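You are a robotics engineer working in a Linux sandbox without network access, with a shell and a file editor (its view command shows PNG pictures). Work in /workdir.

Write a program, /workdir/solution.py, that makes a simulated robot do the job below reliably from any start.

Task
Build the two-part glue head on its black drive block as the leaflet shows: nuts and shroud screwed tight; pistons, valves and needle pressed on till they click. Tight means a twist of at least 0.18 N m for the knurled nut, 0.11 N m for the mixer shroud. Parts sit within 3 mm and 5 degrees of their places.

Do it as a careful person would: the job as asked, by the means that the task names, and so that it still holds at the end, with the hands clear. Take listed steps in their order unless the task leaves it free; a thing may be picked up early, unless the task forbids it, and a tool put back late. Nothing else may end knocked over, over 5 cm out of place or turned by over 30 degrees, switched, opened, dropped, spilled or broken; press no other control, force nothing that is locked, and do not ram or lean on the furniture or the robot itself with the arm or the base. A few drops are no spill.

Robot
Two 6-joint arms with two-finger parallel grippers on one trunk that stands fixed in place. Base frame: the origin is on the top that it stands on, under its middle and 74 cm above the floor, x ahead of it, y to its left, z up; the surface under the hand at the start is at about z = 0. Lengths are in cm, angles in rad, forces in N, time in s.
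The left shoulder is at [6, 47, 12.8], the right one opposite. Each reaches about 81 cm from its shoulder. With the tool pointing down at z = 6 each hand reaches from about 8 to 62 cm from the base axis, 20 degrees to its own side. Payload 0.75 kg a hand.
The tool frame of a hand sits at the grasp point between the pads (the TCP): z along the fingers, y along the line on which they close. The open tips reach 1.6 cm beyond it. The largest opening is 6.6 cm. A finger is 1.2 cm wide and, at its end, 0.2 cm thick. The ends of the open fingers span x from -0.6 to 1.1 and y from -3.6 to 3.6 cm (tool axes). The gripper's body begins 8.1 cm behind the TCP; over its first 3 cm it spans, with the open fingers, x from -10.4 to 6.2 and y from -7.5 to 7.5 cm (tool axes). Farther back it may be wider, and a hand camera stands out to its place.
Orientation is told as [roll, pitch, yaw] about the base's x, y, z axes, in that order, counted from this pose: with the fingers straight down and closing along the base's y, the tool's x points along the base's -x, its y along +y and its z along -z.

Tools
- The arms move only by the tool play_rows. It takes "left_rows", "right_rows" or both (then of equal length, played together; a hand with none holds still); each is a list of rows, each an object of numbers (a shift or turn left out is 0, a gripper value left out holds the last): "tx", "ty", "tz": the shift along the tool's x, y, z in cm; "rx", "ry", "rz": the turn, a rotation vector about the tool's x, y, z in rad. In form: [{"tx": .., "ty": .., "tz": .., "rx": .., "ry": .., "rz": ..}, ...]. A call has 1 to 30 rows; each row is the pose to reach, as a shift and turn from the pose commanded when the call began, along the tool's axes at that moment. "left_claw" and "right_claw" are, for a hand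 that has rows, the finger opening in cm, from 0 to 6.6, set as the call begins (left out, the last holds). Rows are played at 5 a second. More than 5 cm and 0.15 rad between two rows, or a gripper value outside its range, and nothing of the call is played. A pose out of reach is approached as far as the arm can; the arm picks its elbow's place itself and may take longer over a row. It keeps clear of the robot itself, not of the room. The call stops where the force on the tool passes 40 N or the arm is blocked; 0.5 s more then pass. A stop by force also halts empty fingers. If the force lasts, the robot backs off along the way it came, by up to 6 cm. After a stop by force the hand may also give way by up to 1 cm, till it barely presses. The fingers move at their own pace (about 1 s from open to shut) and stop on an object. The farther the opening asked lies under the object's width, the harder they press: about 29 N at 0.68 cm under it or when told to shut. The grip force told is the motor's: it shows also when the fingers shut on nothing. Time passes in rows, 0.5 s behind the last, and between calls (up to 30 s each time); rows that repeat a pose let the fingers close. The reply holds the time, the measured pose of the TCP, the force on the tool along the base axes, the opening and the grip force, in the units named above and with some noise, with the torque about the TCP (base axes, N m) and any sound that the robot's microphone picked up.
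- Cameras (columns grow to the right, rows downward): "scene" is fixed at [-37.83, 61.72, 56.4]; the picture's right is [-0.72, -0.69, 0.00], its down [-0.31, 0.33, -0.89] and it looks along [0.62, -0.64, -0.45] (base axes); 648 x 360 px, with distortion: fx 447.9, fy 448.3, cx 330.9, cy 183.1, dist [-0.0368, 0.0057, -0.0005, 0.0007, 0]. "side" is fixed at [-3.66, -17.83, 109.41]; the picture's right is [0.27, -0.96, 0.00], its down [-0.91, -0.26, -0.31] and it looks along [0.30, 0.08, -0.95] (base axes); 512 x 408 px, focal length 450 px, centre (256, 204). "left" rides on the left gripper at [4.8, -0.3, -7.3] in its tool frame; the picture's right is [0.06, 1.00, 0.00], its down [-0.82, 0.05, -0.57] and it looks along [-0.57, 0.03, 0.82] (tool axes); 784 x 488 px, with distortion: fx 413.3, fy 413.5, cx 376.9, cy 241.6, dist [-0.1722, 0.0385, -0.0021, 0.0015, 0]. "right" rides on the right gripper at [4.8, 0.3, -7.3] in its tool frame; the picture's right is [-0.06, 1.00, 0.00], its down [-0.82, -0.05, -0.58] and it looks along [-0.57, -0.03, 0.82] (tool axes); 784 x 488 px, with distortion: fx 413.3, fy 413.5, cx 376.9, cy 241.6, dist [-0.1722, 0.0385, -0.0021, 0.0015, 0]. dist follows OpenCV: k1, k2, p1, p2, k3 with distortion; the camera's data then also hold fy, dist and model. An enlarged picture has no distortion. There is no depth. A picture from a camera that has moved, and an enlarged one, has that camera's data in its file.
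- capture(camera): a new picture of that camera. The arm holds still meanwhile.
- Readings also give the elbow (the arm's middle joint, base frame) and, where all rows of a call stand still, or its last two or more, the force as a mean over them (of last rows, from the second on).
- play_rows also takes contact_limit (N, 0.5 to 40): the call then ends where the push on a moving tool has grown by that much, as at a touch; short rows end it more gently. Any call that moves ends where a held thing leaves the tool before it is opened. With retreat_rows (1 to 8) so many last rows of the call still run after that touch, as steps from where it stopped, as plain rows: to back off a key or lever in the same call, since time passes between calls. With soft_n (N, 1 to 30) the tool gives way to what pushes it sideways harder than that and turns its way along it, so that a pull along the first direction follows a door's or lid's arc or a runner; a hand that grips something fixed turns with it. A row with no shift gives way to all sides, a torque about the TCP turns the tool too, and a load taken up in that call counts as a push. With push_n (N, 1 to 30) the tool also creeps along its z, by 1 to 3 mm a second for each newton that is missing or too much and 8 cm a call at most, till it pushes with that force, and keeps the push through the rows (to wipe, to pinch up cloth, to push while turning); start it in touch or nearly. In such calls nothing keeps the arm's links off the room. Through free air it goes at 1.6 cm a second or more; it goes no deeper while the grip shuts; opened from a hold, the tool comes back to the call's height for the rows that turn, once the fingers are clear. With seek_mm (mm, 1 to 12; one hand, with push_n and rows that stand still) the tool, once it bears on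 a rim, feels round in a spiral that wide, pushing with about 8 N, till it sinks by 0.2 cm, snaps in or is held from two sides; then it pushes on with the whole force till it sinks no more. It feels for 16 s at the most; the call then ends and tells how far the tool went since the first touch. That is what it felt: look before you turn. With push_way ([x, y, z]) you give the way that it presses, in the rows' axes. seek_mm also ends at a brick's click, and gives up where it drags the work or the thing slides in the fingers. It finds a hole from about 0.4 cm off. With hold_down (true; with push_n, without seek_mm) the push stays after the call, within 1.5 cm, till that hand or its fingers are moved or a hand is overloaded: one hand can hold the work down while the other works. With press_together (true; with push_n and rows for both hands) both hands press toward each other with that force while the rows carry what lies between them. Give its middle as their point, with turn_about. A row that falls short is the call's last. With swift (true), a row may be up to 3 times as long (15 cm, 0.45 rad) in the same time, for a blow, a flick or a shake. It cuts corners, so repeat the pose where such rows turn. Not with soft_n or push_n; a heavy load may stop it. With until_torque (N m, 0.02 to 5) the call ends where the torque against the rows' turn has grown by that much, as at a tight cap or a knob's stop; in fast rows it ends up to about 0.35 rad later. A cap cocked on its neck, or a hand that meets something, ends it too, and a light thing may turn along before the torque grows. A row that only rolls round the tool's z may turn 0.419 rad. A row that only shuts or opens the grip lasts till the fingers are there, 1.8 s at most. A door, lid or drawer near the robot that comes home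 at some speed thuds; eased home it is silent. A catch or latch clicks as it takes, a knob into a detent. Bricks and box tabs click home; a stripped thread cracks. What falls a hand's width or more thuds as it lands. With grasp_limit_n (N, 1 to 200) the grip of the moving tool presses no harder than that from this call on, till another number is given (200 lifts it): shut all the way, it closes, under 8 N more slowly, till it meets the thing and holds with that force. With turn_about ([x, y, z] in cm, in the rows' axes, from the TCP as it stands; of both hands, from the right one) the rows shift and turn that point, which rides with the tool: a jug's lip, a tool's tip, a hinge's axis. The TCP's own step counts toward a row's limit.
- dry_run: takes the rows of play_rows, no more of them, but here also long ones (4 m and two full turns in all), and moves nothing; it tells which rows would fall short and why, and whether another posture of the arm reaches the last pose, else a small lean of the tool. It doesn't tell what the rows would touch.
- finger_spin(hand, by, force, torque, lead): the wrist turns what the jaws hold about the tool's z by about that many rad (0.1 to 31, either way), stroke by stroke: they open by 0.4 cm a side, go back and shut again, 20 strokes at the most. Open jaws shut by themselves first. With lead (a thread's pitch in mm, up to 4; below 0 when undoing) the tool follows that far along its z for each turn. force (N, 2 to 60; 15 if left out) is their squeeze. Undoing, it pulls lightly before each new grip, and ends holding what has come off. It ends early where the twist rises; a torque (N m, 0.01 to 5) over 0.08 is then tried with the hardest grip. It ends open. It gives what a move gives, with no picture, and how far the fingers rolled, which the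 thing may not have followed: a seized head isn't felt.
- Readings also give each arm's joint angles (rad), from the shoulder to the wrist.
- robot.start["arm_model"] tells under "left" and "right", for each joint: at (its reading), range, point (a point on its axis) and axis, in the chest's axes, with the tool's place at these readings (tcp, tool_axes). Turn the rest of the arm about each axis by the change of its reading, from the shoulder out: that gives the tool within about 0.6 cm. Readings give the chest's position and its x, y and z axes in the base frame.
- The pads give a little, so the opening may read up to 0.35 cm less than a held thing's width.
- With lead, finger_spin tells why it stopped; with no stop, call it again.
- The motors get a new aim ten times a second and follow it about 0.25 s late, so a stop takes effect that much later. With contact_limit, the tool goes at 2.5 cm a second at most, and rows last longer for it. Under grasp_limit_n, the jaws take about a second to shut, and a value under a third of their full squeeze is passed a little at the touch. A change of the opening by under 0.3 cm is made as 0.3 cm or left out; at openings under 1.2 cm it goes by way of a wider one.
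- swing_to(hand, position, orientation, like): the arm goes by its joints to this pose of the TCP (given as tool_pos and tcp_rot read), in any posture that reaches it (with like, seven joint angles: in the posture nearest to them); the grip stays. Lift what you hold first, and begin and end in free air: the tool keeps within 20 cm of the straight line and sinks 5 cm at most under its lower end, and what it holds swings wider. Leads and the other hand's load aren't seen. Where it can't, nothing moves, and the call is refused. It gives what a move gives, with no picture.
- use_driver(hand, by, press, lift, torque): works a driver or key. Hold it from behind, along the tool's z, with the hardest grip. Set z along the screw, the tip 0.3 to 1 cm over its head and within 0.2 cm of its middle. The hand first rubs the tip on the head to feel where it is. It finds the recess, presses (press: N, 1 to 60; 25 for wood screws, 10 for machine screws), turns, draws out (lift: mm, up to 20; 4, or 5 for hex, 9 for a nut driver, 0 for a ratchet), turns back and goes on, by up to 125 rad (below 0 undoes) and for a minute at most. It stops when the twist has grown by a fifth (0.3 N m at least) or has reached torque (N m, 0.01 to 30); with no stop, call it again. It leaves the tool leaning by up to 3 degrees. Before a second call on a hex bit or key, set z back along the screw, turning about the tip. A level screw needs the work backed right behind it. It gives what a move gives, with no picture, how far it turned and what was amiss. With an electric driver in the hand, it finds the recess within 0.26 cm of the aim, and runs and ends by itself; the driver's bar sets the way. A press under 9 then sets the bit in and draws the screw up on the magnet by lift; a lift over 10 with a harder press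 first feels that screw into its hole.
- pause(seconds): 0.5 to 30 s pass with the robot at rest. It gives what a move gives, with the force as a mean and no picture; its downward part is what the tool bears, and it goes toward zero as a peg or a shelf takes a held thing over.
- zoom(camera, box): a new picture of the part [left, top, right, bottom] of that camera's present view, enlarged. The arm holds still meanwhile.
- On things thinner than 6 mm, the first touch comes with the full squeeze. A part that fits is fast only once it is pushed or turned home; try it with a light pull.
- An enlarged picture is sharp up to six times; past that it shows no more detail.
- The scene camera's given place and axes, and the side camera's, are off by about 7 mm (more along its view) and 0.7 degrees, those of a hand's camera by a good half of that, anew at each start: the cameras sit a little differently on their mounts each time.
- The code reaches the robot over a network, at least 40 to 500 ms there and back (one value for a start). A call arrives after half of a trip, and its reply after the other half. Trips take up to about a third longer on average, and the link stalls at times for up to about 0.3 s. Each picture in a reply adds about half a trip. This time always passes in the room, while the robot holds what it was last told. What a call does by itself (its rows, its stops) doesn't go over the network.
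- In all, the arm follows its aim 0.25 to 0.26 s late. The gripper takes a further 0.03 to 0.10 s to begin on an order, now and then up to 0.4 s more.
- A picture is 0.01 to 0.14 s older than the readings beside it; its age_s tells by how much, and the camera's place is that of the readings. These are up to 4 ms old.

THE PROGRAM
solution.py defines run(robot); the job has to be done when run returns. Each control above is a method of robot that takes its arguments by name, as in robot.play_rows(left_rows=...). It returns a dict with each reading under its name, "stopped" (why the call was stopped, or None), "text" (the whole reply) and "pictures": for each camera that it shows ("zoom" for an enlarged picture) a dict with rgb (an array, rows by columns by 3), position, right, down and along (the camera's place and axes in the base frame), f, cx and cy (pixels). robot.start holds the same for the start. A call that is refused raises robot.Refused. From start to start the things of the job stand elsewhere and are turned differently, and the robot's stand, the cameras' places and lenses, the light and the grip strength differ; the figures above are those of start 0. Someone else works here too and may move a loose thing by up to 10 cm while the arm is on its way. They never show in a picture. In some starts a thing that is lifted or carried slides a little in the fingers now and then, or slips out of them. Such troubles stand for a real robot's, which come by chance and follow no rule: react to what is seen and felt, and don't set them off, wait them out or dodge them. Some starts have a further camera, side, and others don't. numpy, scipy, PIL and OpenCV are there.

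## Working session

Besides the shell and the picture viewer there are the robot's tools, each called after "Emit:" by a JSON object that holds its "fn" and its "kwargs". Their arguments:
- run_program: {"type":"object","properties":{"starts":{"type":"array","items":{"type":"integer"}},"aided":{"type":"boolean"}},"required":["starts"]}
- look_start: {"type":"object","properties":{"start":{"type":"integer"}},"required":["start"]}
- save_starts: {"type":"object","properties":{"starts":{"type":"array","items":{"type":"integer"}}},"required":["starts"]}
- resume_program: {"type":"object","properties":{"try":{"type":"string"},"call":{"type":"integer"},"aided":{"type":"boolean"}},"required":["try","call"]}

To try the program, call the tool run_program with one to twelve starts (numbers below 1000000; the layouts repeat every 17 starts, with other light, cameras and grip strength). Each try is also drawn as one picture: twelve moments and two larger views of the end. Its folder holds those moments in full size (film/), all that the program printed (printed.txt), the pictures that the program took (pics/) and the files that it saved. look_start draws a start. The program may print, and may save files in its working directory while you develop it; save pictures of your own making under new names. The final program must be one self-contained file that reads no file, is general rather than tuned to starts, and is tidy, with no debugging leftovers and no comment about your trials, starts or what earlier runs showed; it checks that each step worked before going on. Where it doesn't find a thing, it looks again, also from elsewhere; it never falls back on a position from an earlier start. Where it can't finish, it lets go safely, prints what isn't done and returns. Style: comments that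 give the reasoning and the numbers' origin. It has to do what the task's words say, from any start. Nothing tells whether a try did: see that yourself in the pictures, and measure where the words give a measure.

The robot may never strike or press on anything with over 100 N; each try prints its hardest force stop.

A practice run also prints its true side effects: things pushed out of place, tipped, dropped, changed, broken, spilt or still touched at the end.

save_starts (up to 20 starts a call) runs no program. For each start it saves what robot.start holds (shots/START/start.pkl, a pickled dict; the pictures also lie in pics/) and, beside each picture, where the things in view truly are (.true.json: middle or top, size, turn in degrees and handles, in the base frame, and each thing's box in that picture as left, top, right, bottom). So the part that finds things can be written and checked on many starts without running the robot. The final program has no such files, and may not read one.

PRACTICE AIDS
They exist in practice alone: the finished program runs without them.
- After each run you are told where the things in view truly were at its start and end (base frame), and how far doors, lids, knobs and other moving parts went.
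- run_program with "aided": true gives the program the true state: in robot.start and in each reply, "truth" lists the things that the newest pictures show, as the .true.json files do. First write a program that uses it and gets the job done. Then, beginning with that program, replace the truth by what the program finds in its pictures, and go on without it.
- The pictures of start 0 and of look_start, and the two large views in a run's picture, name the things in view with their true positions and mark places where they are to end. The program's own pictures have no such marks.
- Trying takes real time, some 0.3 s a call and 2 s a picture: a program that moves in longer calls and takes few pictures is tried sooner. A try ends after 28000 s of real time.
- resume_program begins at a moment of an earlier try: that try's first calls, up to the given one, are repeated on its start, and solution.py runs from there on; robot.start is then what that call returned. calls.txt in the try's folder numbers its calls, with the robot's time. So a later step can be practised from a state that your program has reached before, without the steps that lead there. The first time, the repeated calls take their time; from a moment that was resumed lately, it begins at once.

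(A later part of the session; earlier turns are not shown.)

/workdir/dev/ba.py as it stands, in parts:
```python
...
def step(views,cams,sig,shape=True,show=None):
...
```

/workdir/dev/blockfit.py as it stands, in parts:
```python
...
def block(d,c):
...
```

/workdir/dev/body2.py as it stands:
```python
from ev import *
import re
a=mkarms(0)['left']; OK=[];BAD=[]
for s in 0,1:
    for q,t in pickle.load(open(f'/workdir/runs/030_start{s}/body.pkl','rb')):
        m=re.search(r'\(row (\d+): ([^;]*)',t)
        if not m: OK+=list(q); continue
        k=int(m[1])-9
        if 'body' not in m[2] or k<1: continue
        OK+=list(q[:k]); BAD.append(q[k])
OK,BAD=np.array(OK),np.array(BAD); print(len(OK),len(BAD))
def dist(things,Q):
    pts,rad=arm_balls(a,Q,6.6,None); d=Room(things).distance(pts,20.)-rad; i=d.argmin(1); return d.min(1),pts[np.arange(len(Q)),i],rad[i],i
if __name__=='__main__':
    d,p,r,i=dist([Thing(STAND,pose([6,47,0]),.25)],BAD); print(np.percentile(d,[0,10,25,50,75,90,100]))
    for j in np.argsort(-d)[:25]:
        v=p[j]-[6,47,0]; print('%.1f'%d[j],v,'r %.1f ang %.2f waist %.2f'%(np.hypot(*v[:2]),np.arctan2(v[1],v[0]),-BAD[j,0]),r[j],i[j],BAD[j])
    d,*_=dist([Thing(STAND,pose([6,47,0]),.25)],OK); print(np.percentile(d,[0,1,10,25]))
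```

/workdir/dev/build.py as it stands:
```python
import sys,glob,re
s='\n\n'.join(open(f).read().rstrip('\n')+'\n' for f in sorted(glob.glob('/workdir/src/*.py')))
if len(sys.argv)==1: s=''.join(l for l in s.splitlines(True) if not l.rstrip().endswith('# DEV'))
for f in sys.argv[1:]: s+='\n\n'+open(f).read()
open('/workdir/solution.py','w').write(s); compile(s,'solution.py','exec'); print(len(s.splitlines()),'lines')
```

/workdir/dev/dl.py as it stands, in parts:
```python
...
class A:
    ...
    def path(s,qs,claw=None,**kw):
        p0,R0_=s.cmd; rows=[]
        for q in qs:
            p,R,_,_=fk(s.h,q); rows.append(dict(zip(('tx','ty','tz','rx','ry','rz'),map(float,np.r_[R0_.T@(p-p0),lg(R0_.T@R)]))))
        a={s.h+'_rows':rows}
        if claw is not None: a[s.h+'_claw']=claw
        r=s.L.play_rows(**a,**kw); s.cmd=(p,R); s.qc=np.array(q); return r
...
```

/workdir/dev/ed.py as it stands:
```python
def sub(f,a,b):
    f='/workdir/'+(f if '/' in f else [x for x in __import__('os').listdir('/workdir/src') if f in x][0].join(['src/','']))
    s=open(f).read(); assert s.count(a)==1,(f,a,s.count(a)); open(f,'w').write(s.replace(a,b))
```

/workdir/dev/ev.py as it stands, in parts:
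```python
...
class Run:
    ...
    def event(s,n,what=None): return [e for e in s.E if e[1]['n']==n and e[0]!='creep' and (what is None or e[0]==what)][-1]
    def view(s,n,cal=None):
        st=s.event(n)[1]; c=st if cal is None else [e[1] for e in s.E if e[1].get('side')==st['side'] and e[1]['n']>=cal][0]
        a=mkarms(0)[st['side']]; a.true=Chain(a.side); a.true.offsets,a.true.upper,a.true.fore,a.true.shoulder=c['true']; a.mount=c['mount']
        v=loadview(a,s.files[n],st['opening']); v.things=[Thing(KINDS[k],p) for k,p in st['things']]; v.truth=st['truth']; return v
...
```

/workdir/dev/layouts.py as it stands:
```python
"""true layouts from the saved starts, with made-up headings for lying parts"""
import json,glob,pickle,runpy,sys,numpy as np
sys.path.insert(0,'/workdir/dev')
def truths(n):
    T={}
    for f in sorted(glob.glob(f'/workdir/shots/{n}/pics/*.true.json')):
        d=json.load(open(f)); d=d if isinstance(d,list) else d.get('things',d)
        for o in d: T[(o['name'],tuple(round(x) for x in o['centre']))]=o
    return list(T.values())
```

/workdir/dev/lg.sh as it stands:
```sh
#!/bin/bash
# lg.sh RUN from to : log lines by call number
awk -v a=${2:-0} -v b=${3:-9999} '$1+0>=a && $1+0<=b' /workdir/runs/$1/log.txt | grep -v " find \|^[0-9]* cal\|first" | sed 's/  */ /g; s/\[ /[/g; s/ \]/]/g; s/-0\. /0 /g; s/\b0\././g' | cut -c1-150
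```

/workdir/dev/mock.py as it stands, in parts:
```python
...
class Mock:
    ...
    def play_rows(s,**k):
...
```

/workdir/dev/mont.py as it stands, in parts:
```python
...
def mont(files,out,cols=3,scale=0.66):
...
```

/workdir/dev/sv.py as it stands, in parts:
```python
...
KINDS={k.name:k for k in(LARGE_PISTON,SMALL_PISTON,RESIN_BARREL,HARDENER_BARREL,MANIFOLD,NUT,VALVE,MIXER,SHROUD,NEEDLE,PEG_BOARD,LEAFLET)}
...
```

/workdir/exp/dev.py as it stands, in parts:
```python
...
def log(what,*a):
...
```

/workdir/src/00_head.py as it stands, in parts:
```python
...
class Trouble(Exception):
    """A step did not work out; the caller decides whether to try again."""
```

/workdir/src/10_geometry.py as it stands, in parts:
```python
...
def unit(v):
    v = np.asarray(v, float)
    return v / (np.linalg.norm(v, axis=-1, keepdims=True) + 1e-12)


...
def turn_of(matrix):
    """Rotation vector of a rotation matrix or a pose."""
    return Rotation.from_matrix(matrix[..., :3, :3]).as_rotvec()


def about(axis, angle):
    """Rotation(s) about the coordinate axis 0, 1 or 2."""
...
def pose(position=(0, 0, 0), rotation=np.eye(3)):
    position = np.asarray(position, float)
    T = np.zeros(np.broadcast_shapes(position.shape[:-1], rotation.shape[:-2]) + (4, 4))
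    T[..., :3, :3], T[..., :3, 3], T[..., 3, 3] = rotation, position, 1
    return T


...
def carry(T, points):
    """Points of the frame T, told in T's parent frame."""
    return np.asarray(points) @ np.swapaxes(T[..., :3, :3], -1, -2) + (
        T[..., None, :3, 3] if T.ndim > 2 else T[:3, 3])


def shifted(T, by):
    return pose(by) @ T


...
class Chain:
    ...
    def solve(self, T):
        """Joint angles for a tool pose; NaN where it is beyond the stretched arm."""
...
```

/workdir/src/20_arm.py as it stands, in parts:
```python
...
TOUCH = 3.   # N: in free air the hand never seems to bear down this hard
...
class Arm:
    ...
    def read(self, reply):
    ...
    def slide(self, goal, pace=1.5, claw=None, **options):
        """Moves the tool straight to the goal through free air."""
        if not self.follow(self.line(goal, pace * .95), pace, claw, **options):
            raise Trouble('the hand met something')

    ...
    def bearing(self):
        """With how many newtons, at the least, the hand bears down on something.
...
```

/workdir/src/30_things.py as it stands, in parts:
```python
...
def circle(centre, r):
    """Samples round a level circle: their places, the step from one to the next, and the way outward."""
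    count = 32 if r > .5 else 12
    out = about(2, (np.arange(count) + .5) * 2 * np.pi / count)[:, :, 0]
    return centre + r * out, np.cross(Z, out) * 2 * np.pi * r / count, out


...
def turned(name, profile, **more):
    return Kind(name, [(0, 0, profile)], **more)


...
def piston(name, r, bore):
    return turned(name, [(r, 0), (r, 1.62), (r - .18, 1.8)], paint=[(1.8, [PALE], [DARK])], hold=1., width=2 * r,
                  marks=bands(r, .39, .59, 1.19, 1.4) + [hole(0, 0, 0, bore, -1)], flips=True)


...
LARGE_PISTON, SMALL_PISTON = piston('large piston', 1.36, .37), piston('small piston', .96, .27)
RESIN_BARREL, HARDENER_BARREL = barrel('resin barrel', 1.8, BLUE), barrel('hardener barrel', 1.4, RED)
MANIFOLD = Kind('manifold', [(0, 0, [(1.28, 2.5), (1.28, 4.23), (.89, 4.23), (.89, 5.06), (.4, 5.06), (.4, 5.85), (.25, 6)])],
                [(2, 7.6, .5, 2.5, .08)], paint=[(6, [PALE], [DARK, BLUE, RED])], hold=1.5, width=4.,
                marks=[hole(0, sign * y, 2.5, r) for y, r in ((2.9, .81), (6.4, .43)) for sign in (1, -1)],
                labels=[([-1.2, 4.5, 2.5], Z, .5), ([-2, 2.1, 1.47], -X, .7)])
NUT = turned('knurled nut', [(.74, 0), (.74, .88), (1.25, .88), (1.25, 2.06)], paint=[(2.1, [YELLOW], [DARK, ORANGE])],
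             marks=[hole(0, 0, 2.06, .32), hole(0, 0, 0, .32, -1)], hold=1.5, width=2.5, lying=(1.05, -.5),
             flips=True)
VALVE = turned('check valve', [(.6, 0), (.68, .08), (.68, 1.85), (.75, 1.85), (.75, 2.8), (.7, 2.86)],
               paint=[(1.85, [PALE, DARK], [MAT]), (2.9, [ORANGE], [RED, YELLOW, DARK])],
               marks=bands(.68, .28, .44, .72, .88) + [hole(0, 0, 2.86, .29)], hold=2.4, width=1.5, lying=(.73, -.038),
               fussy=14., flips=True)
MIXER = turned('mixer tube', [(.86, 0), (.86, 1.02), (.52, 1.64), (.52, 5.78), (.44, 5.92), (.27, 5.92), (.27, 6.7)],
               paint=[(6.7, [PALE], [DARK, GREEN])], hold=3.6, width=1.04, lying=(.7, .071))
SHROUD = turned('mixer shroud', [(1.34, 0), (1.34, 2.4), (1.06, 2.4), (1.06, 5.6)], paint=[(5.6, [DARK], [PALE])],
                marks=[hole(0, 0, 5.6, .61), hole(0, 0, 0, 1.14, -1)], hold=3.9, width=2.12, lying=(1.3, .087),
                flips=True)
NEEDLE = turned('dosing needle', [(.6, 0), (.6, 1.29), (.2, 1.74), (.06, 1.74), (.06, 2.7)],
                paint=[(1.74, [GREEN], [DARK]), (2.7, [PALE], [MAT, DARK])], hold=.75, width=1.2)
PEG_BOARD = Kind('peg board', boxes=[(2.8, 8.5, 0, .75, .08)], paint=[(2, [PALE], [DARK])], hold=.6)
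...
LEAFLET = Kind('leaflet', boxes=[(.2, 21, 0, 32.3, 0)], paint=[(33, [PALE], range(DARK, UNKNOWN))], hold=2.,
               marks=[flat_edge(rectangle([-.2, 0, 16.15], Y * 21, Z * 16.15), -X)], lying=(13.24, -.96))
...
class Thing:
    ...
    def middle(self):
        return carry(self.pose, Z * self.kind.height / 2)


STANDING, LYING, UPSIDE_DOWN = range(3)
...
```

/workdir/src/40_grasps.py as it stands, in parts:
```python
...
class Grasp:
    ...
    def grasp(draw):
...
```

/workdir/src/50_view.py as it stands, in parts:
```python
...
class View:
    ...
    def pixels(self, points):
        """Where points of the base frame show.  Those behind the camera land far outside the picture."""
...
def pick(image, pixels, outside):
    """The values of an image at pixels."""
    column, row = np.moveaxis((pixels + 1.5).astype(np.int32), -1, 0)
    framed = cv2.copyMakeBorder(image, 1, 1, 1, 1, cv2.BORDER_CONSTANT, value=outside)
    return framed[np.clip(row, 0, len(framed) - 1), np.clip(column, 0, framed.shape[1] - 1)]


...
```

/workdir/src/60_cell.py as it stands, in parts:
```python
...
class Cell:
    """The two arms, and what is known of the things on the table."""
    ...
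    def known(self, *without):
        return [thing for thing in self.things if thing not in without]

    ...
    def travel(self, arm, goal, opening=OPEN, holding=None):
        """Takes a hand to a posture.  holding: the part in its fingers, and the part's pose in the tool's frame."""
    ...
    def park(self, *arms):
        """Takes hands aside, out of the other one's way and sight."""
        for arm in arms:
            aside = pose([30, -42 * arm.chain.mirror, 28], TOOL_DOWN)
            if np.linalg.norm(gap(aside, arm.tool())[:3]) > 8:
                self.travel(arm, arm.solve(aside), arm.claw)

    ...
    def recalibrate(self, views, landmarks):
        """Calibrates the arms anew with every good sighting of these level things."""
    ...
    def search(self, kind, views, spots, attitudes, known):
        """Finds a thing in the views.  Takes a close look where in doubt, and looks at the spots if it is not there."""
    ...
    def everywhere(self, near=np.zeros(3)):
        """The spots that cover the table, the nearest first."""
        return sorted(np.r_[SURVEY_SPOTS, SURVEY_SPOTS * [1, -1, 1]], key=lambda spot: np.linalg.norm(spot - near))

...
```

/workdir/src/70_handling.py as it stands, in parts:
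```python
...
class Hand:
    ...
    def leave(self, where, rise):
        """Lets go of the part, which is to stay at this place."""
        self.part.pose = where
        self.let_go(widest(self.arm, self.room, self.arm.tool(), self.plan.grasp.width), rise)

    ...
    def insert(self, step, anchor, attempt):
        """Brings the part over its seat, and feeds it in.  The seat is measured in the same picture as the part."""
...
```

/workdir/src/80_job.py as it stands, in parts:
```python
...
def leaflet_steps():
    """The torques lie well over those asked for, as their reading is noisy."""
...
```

```bash
cd /workdir/dev && cat > body4.py <<'E'
from body2 import *
for prof in ([(10.8,0),(10.8,9),(8.2,9),(8.2,18)],[(10.8,0),(10.8,10),(8.2,10),(8.2,18)],[(10.8,0),(10.8,11),(7,11),(7,18)],[(10.8,0),(10.8,10.5),(6,10.5),(6,18)],[(11,0),(11,11),(8,11),(8,18)]):
    T=[Thing(turned('s',prof),pose([6,47,0]),.25)]
    print(prof,np.percentile(dist(T,BAD)[0],[10,50,75,90,97,100]),np.percentile(dist(T,OK)[0],[0,1,5,10]))
E
OMP_NUM_THREADS=1 python3 body4.py; cat plantest.py
```

```text
4868 383
[(10.8, 0), (10.8, 9), (8.2, 9), (8.2, 18)] [-1.5  -0.69 -0.23  0.13  0.37  0.7 ] [-4.37 -2.15 -0.75 -0.29]
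[(10.8, 0), (10.8, 10), (8.2, 10), (8.2, 18)] [-1.82 -0.93 -0.42 -0.09  0.27  0.7 ] [-4.37 -2.15 -1.13 -0.61]
[(10.8, 0), (10.8, 11), (7, 11), (7, 18)] [-2.2  -1.11 -0.63 -0.21  0.16  0.64] [-3.17 -2.33 -1.43 -0.81]
[(10.8, 0), (10.8, 10.5), (6, 10.5), (6, 18)] [-1.9  -1.   -0.51 -0.17  0.22  0.7 ] [-2.6  -1.92 -1.14 -0.65]
[(11, 0), (11, 11), (8, 11), (8, 18)] [-2.33 -1.3  -0.82 -0.4  -0.03  0.46] [-4.17 -2.6  -1.62 -1.03]
"""plans the whole job offline from the survey of a run: plantest.py RUN..."""
from ev import *
def desc(c):
    G=c.grasp; lean=np.degrees(np.arccos(-G.pose[2,2]))*np.sign(G.pose[2,0]+1e-9)
    return '%s%d%s(%.1f,%.1f)%s'%(c.arm.side[0].upper(),round(lean),'*' if G.makeshift else '',*c.c,'' if c.to_seat else '>' if c.goal[2,2]>.7 else '~') if np.isfinite(c.cost) else 'FAIL'
from layouts import truths
STEPS=leaflet_steps()
def world(n,rng=None):
    b=pickle.load(open('/workdir/dev/blocks.pkl','rb'))[n]; B=np.array([min((14.5,19.5,24.5),key=lambda x:abs(x-b[0])),np.clip(b[1],-8,7),0])
    T=true_things(truths(n))
    for t in T:
        t.margin=1. if t.kind is LEAFLET else .25
        if t.kind is SHROUD: t.pose=pose(t.middle,about(2,np.random.default_rng(n).random()*6.28))@pose(-t.middle)@t.pose
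    return pose(B),[Thing(BLOCK,pose(B)),Thing(POST,pose())]+[Thing(STAND,pose([6,y,0])) for y in(47,-47)]+[slab(max([B[0]+25.5]+[t.middle[0]+3 for t in T if t.kind.width]),70,9)]+T
if __name__=='__main__':
  only=sys.argv[1]
  for n in map(int,sys.argv[2:]):
    arms=list(mkarms(n).values()); B,things=world(n); out=[]; t0=time.time(); P={}
    for s in STEPS: P[s]=max((t for t in things if t.kind is s.kind and t not in P.values()),key=lambda t:t.middle[1])
    fixed=[t for t in things if t not in P.values()]
    for i,s in enumerate(STEPS):
        p=P[s]; built=[Thing(o.kind,B@o.seat) for o in STEPS[:i]]
        then,bare=(Station(arms,Room(t),proper_grasps(s.kind),s.kind,p.pose).costs.min() for t in(fixed+built,fixed))
        if i and then>min(bare+3,8):
            now=[t for t in things if t is not p]; c=Carry(arms,Room(now),s.kind,p.pose,B@s.seat,s.entry+1.3,Room(now+built)); out.append('EARLY '+s.kind.name.split()[-1][:4]+':'+desc(c))
            if np.isfinite(c.cost): p.pose=c.goal
    for s in STEPS:
        p=P[s]; txt=s.kind.name.split()[-1][:4]+':'; room=Room([t for t in things if t is not p])
        if only!='all' and not any(o in s.kind.name for o in only.split(',')): p.pose=B@s.seat; continue
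        for k in range(5):
            c=Carry(arms,room,s.kind,p.pose,B@s.seat,s.entry+1.3); txt+=desc(c); p.pose=c.goal
            if c.to_seat or not np.isfinite(c.cost): break
        p.pose=B@s.seat; out.append(txt)
    print(n,'%.0fs'%(time.time()-t0),' '.join(out),flush=True)
```

```bash
cd /workdir/dev && OMP_NUM_THREADS=1 python3 -c "
from ev import *
r=Run('029_start2'); ims=[]
for n,w in (87,'before'),(113,'before'),(124,'in hand'),(192,'before'),(194,'before'),(202,'in hand'),(220,'before'),(228,'in hand'):
    v=r.view(n); e=r.event(n,w)[2]; T=Thing(KINDS[e['kind']],e['pose'])
    p=(v.pixels(T.middle[None])[0]*2).astype(int)
    im=cv2.resize(v.raw,None,fx=2,fy=2,interpolation=cv2.INTER_CUBIC); im=cv2.copyMakeBorder(im,160,160,160,160,0)[p[1]:p[1]+320,p[0]:p[0]+320].copy()
    cv2.putText(im,'%d'%n,(5,30),0,.7,(255,0,255),2); ims.append(im)
mont(ims,'/tmp/a.png',4,1.)
"
```

```text
(no output)
```

View /tmp/a.png

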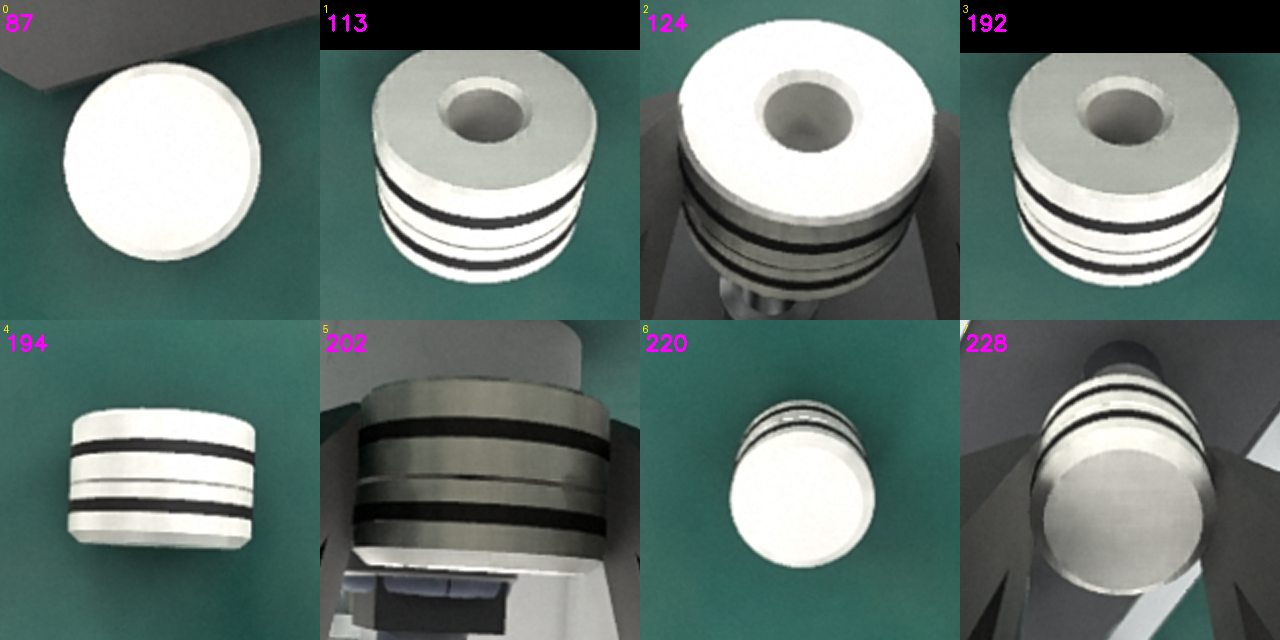

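```bash
cd /workdir && cat > /tmp/e.py <<'E'
import sys; sys.path.insert(0,'/workdir/dev')
from ed import sub
sub('70_handling','''        if part.kind in (LARGE_PISTON, SMALL_PISTON):   # their ends can only be told apart from this near
            over = Thing(part.kind, fit.pose @ pose(Z * part.kind.height, about(0, np.pi)))
            other = settle(over, [view], cell.known(part), .1)
            log('flipped', part, other, view)  # DEV
            fit = other if other.quality > fit.quality + .06 else fit
''','''        if part.kind in (LARGE_PISTON, SMALL_PISTON) and ends_swapped(Thing(part.kind, fit.pose), view):
            log('FLIPPED')  # DEV
            fit.pose = fit.pose @ pose(Z * part.kind.height, about(0, np.pi))
''')
sub('56_find','''def settle(''','''def ends_swapped(piston, view):
    """Whether a close view shows a piston to be the other way round.  Its lower end has a dark bore."""
    upward = unit(view.pose[:3, 3] - piston.middle) @ piston.pose[:3, 2]
    rings = [circle(Z * piston.kind.height * (upward > 0), share * piston.kind.width)[0] for share in (.06, .32)]
    middle, face = (np.median(pick(view.rgb[..., 1], view.pixels(carry(piston.pose, ring)), 0)) for ring in rings)
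    return abs(upward) > .3 and (middle < .85 * face) == (upward > 0)


def settle(''')
sub('30_things','''# The robot refuses to come within 1 cm of its own post, or nearer than this to its shoulders.''','''# The robot refuses to bring a hand into these, round its post and its shoulders; mapped with dry_run.''')
sub('30_things','[(10.5, 0), (10.5, 1.5), (6, 1.5), (6, 6), (8.2, 6), (8.2, 18)]','[(10.8, 0), (10.8, 10.5), (7, 10.5), (7, 18)]')
sub('70_handling','''        part.home = step.clicks and arm.clicked
        self.leave(shifted(self.plan.goal, Z * (.4 if step.clicks and not part.home else step.rest)), self.plan.rise)''','''        self.leave(shifted(self.plan.goal, Z * (.4 if step.clicks else step.rest)), self.plan.rise)
        part.home = step.clicks and arm.clicked''')
sub('20_arm','''        self.clicked |= any(sound in str(reply.get('heard')) for sound in ('snap', 'click'))''','''        heard = str(reply.get('heard'))
        self.clicked = (self.clicked or 'snap' in heard or 'click' in heard) and 'pop' not in heard''')
sub('20_arm','''# whether a part has been heard to snap home''','''# whether a part has been heard to snap home, and not to pop off again''')
sub('60_cell','''TO_FIND = [LEAFLET, PEG_BOARD, MANIFOLD, RESIN_BARREL, HARDENER_BARREL, NUT, NUT, VALVE, VALVE, SHROUD,
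           LARGE_PISTON, MIXER, SMALL_PISTON, NEEDLE]''','''GAUDY = [LEAFLET, PEG_BOARD, MANIFOLD, RESIN_BARREL, HARDENER_BARREL, NUT, NUT]
FAINT = [VALVE, VALVE, SHROUD, LARGE_PISTON, MIXER, SMALL_PISTON, NEEDLE]
TO_FIND = GAUDY + FAINT  # DEV''')
sub('60_cell','''        for kind in TO_FIND:
            attitudes = [LYING] if kind is LEAFLET else [STANDING] if kind is PEG_BOARD else [STANDING, LYING]
            where = self.search(kind, views, self.everywhere() * (kind is not PEG_BOARD), attitudes, self.things)
            if where is not None:
                self.things.append(Thing(kind, where, 1. if kind is LEAFLET else .25))
            elif kind is not PEG_BOARD:
                raise Trouble(f'the {kind.name} was not found')
        # Things that stand on the table tie the calibration down far from the block.
        loose = [thing for thing in self.things if thing.kind in TO_FIND]
        landmarks = [thing for thing in loose if thing.pose[2, 2] > .99 and thing.pose[2, 3] < .3]
        for thing in landmarks:
            thing.pose = pose(thing.pose[:3, 3] * [1, 1, 0], about(2, turn_of(thing.pose)[2]))
        self.recalibrate(close + views, [self.block] + landmarks)
        for thing in loose:
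            if thing not in landmarks:
                thing.pose = settle(thing, views, self.things, .15).pose
        self.surveyed = True
''','''        for kinds in GAUDY, FAINT:
            for kind in kinds:
                attitudes = [LYING] if kind is LEAFLET else [STANDING] if kind is PEG_BOARD else [STANDING, LYING]
                where = self.search(kind, views, self.everywhere() * (kind is not PEG_BOARD), attitudes, self.things)
                if where is not None:
                    self.things.append(Thing(kind, where, 1. if kind is LEAFLET else .25))
                elif kind is not PEG_BOARD:
                    raise Trouble(f'the {kind.name} was not found')
            # Things that stand on the table tie the calibration down far from the block.
            loose = [thing for thing in self.things if thing.kind in GAUDY + FAINT]
            landmarks = [thing for thing in loose if thing.pose[2, 2] > .99 and thing.pose[2, 3] < .3]
            for thing in landmarks:
                thing.pose = pose(thing.pose[:3, 3] * [1, 1, 0], about(2, turn_of(thing.pose)[2]))
            self.recalibrate(close + views, [self.block] + landmarks)
            for thing in loose:
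                if thing not in landmarks:
                    thing.pose = settle(thing, views, self.things, .15).pose
        self.surveyed = True
''')
sub('80_job','''        self.cell, self.steps = Cell(robot), leaflet_steps()
''','''        self.cell, self.steps = Cell(robot), leaflet_steps()
        self.why = 'it does not stay where it is put'   # the last trouble
''')
sub('80_job','shifted(seat @ pose(), Z','shifted(seat, Z')
E
python3 /tmp/e.py; grep -n "def shifted" -A4 src/10_geometry.py; python3 dev/build.py exp/dev.py; dev/lg.sh 029_start11 | grep -B22 -A12 "TROUBLE" | cut -c1-120 | head -75; grep -h -o "heard: .*" runs/02[6-9]*/log.txt | sort | uniq -c
```

```text
46:def shifted(T, by):
47-    return pose(by) @ T
48-
49-
50-def swung(T, point, angle):
2041 lines
54 recal 19 [.98 2.14 3.76]
68 recal 142 [.54 1.18 3.64]
68 surveyed at 130.2 block [19.19 -3.14] cpu 34
68 PLAN check valve [12.45 8.36 .58] left lean 90 * cost 18.9 (1.9 1.0) ('lay', array([27.3 , 33.29]))
71 before q .59 a 52 [.02 .06 .05] [. . -.4] err [-.07 -.04 -.06] tilt 86/88 
75 gripped 2.79 [.03 .03 .12] B 1
78 in hand q .61 a 65 [.04 .01 .07] [2.1 0 -.4] err [.03 -.09 -.15] tilt 89/90 
84 PLAN large piston [11.39 19.68 .81] left lean 12 cost 2.2 (.8 .6) seat
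86 before q .01 a 45 [.08 0 -.] [. . -.] err [-3.78 2.72 -.09] tilt 0/0 
86 TROUBLE Lost('it is not where it was')
88 PLAN large piston [17.08 15.65 .82] left lean 12 cost 2.5 (1.0 .8) seat
90 before q .64 a 46 [.02 . -.02] [0 0 -.] err [.04 -.1 -.1] tilt 0/0 
90 flipped q .78 a 36 [. 0 -.02] [0 0 .] err [.04 -.1 -.12] tilt 180/0 
90 PLAN large piston [17.09 15.66 .78] left lean 125 cost 16.7 (5.9 .7) ('lay', array([32.91, 27.7]))
92 before q .54 a 76 [-.13 -.2 .04] [.1 -.1 .] err [-.09 -.31 -.08] tilt 180/0 
92 flipped q .72 a 74 [.03 .02 -.11] [0 . .] err [-.06 -.29 -.2] tilt 0/0 
92 PLAN large piston [16.99 15.47 .7] left lean 12 cost 2.8 (1.2 .9) seat
94 before q .66 a 45 [.15 .16 .02] [0 0 -.] err [.08 -.12 -.18] tilt 0/0 
94 flipped q .81 a 34 [0 . .01] [0 0 -.] err [.08 -.12 -.17] tilt 180/0 
94 PLAN large piston [17.13 15.64 .73] left lean 125 cost 18.8 (8.0 .7) ('lay', array([32.91, 27.7]))
96 before q .53 a 77 [-.18 -.2 .07] [.1 -.1 -.] err [-.11 -.32 -.1] tilt 180/0 
96 flipped q .71 a 75 [.04 .04 -.1] [0 . .] err [-.06 -.28 -.2] tilt 0/0 
--
475 gripped 1.38 [.04 -.02 .06] B 2
478 in hand q .65 a 43 [.05 .04 -.06] [. .4 .] err [-.1 .01 -.02] tilt 0/1 
484 PLAN check valve [23.5 -25.5 1.4] right lean 0 cost 1.1 (.3 .8) seat
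486 before q .61 a 62 [-.07 -.01 .05] [0 . .] err [-.09 .02 -.05] tilt 0/0 
491 gripped 1.38 [.04 .06 .04] B 1
494 in hand q .66 a 78 [.02 .03 .09] [-.4 -.3 -.] err [-.06 .02 -.08] tilt 1/0 
494 anchor q .55 a 103 [.09 -.02 .06] [0 . -.] err [-.09 .04 -.13] tilt 0/0 
503 entry [.09 .28 1.2] [-.6 .4] B 5 1.38 
503 entry [.09 .28 1.2] [-.6 .4] B 5 1.38 
504 down [-.01 -.08 .86] [.2 -.2] B -5 1.38 
505 press 9 [-.02 -.12 .49] [-.1 -.1] B 6 1.38 
506 press 12 [-.03 -.14 .33] [-.3 .1] B 15 1.38 
507 ! heard: snap
511 seated q .64 a 36 [-.08 -.03 -.23] [1.6 -1.5 -.] err [-.12 -.07 .07] tilt 2/2 c .61
515 push 7 [-.01 .04 -.28] [-.2 .1] B 4 .0 
516 push 10 [-.02 .04 -.29] [-.1 .1] B 7 .0 
517 push 13 [-.03 .02 -.31] [.1 .2] B 11 .0 
518 push 16 [-.03 .01 -.31] [.1 .2] B 15 .0 
519 push 19 [-.03 .01 -.32] [.1 .2] B 17 .0 
520 push 22 [-.03 .01 -.33] [. .2] B 21 .0 
521 push 25 [-.03 .01 -.34] [. .2] B 24 .0 
522 push 28 [-.03 .04 -.33] [.1 .1] B 28 .0 
524 TROUBLE Trouble('it did not click')
526 seated q .65 a 37 [-.05 -.03 -.29] [.7 -.8 .] err [-.07 -.05 .01] tilt 1/1 c .64
534 push 7 [-.1 . -.22] [-.2 .1] B 11 .0 
535 push 10 [-.09 -.02 -.23] [-.2 .1] B 15 .0 
536 push 13 [-.1 -.02 -.24] [-.2 .1] B 17 .0 
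537 push 16 [-.1 -.02 -.25] [-.2 .1] B 22 .0 
538 push 19 [-.1 -.03 -.27] [-.2 .1] B 25 .0 
539 push 22 [-.1 -.03 -.27] [-.2 .2] B 28 .0 
540 push 25 [-.1 -.04 -.27] [-.2 .2] B 32 .0 
541 push 28 [-.1 -.04 -.27] [-.2 .2] B 37 .0 
543 TROUBLE Trouble('it did not click')
543 PLAN check valve [19.19 -6.04 11.] right lean 0 cost 2.3 (.9 1.4) seat
545 before q .55 a 45 [-.06 -.12 -.07] [0 . -.] err [-.06 -.12 .23] tilt 0/1 
550 gripped 1.38 [-.01 -.08 -.21] B 2
551 ! heard: pop
553 in hand q .65 a 76 [-.16 .03 .23] [.2 -1.1 .] err [-.08 -.03 -.13] tilt 1/1 
553 anchor q .51 a 97 [.09 -.01 -.02] [. -.1 -.3] err [-.08 -.01 -.08] tilt 0/0 
558 entry [0 .02 1.58] [-.9 .3] B 0 1.38 
559 entry [-.01 .01 .96] [-1.7 .6] B 1 1.38 
560 down [0 .02 .76] [. .1] B -5 1.38 
561 press 9 [-.02 .03 .43] [. .1] B 7 1.38 
562 press 12 [.01 .01 .32] [. -.] B 13 1.38 
563 ! heard: snap
      2 heard: pop
     69 heard: snap
      1 heard: snap stopped in row 4 (right hand): the force on the tool passed its limit at 40 N (the readings are from after the
```

```bash
cd /workdir && cat > /tmp/e.py <<'E'
import sys; sys.path.insert(0,'/workdir/dev')
from ed import sub
sub('70_handling','''        arm, tool = self.arm, self.plan.start @ self.plan.grasp.pose
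        self.cell.travel(arm, arm.solve(shifted(tool, Z * self.plan.lift)), holding=(self.part, self.held))
        for height in np.arange(self.plan.lift - .5, -.2, -.5):
            arm.slide(shifted(tool, Z * height))
            if arm.bearing() > TOUCH:
                break
        self.leave(self.plan.start, self.plan.lift)
''','''        arm, where, lift = self.arm, self.plan.start, self.plan.lift
        tool, height = where @ self.plan.grasp.pose, lift
        try:
            self.cell.travel(arm, arm.solve(shifted(tool, Z * lift)), holding=(self.part, self.held))
        except Trouble:   # then onto whatever is below
            height = arm.tool()[2, 3] - tool[2, 3]
            tool = shifted(arm.tool(), -Z * height)
            where = tool @ self.held
        try:
            while height > .25 and arm.bearing() < TOUCH:
                height = max(height - .5, 0)
                arm.slide(shifted(tool, Z * height))
        finally:
            self.leave(where, lift)
''')
sub('80_job','''    except Trouble as why:
        print(f'Stopped: {why}.')
        print('Not done:', ', '.join(step.kind.name for step in job.steps if not (step.part and step.part.home)))
    job.cell.park(*job.cell.arms)''','''    except Trouble as why:
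        print(f'Stopped: {why}.')
        print('Not done:', ', '.join(step.kind.name for step in job.steps if not (step.part and step.part.home)))
    for arm in job.cell.arms:
        try:
            job.cell.park(arm)
        except Trouble as why:
            print(f'The {arm.side} hand is not parked: {why}.')''')
sub('20_arm','''            self.read(self.robot.play_rows(**arguments, **options))
            self.aim, claw = part[-1], None''','''            self.send(**arguments, **options)
            self.aim, claw = part[-1], None''')
sub('20_arm','''        self.read(self.robot.play_rows(**arguments, **options))
        self.aim = self.aim @ pose''','''        self.send(**arguments, **options)
        self.aim = self.aim @ pose''')
sub('20_arm','''    def play(self, aims,''','''    def send(self, **arguments):
        try:
            self.read(self.robot.play_rows(**arguments))
        except self.robot.Refused as why:
            raise Trouble(f'the robot refused a move ({why})') from why

    def play(self, aims,''')
E
python3 /tmp/e.py; python3 dev/build.py exp/dev.py; cd dev; for n in 10 14 2; do OMP_NUM_THREADS=1 python3 plantest.py all $n; done
```

```text
2058 lines
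10 15s pist:L0(0.7,0.6) pist:L24(1.8,0.9) barr:L0(0.2,1.4) barr:L12(0.3,1.4) mani:L0(0.6,0.7) nut:L24(0.7,0.6) nut:R0(0.5,0.6) valv:L45(5.3,0.3)>L0(0.3,0.8) valv:R35(2.0,0.4)>L0(0.3,0.8) tube:L0(0.8,0.2) shro:R112(0.8,0.8)~R45(1.3,1.3) need:R68(2.8,2.4)
14 21s EARLY valv:R-91*(1.3,1.5)~ EARLY need:R-116*(4.0,1.5)~ pist:L24(0.9,1.3) pist:L35(1.6,1.7) barr:L45(0.4,1.6) barr:R45(0.4,2.2) mani:R12(0.4,0.3) nut:L24(0.6,0.7) nut:R12(0.7,0.6) valv:L-55(3.0,0.6)>R12(0.3,5.4) valv:R35(2.0,0.3)>R12(0.3,4.0) tube:R12(0.2,0.3) shro:R-68(1.0,1.3) need:L68(2.6,2.4)
2 13s EARLY valv:L75*(1.6,1.4)~ pist:L35(1.2,0.8) pist:L0(0.7,1.1) barr:L0(0.2,1.4) barr:R12(0.2,1.5) mani:L0(0.6,0.8) nut:L35(0.8,0.7) nut:R24(0.8,0.7) valv:L35(2.1,0.3)>L0(0.3,0.8) valv:R35(2.1,0.3)>R0(0.3,1.3) tube:R12(0.2,0.4) shro:R68(1.2,1.3) need:L68(2.6,2.4)
```

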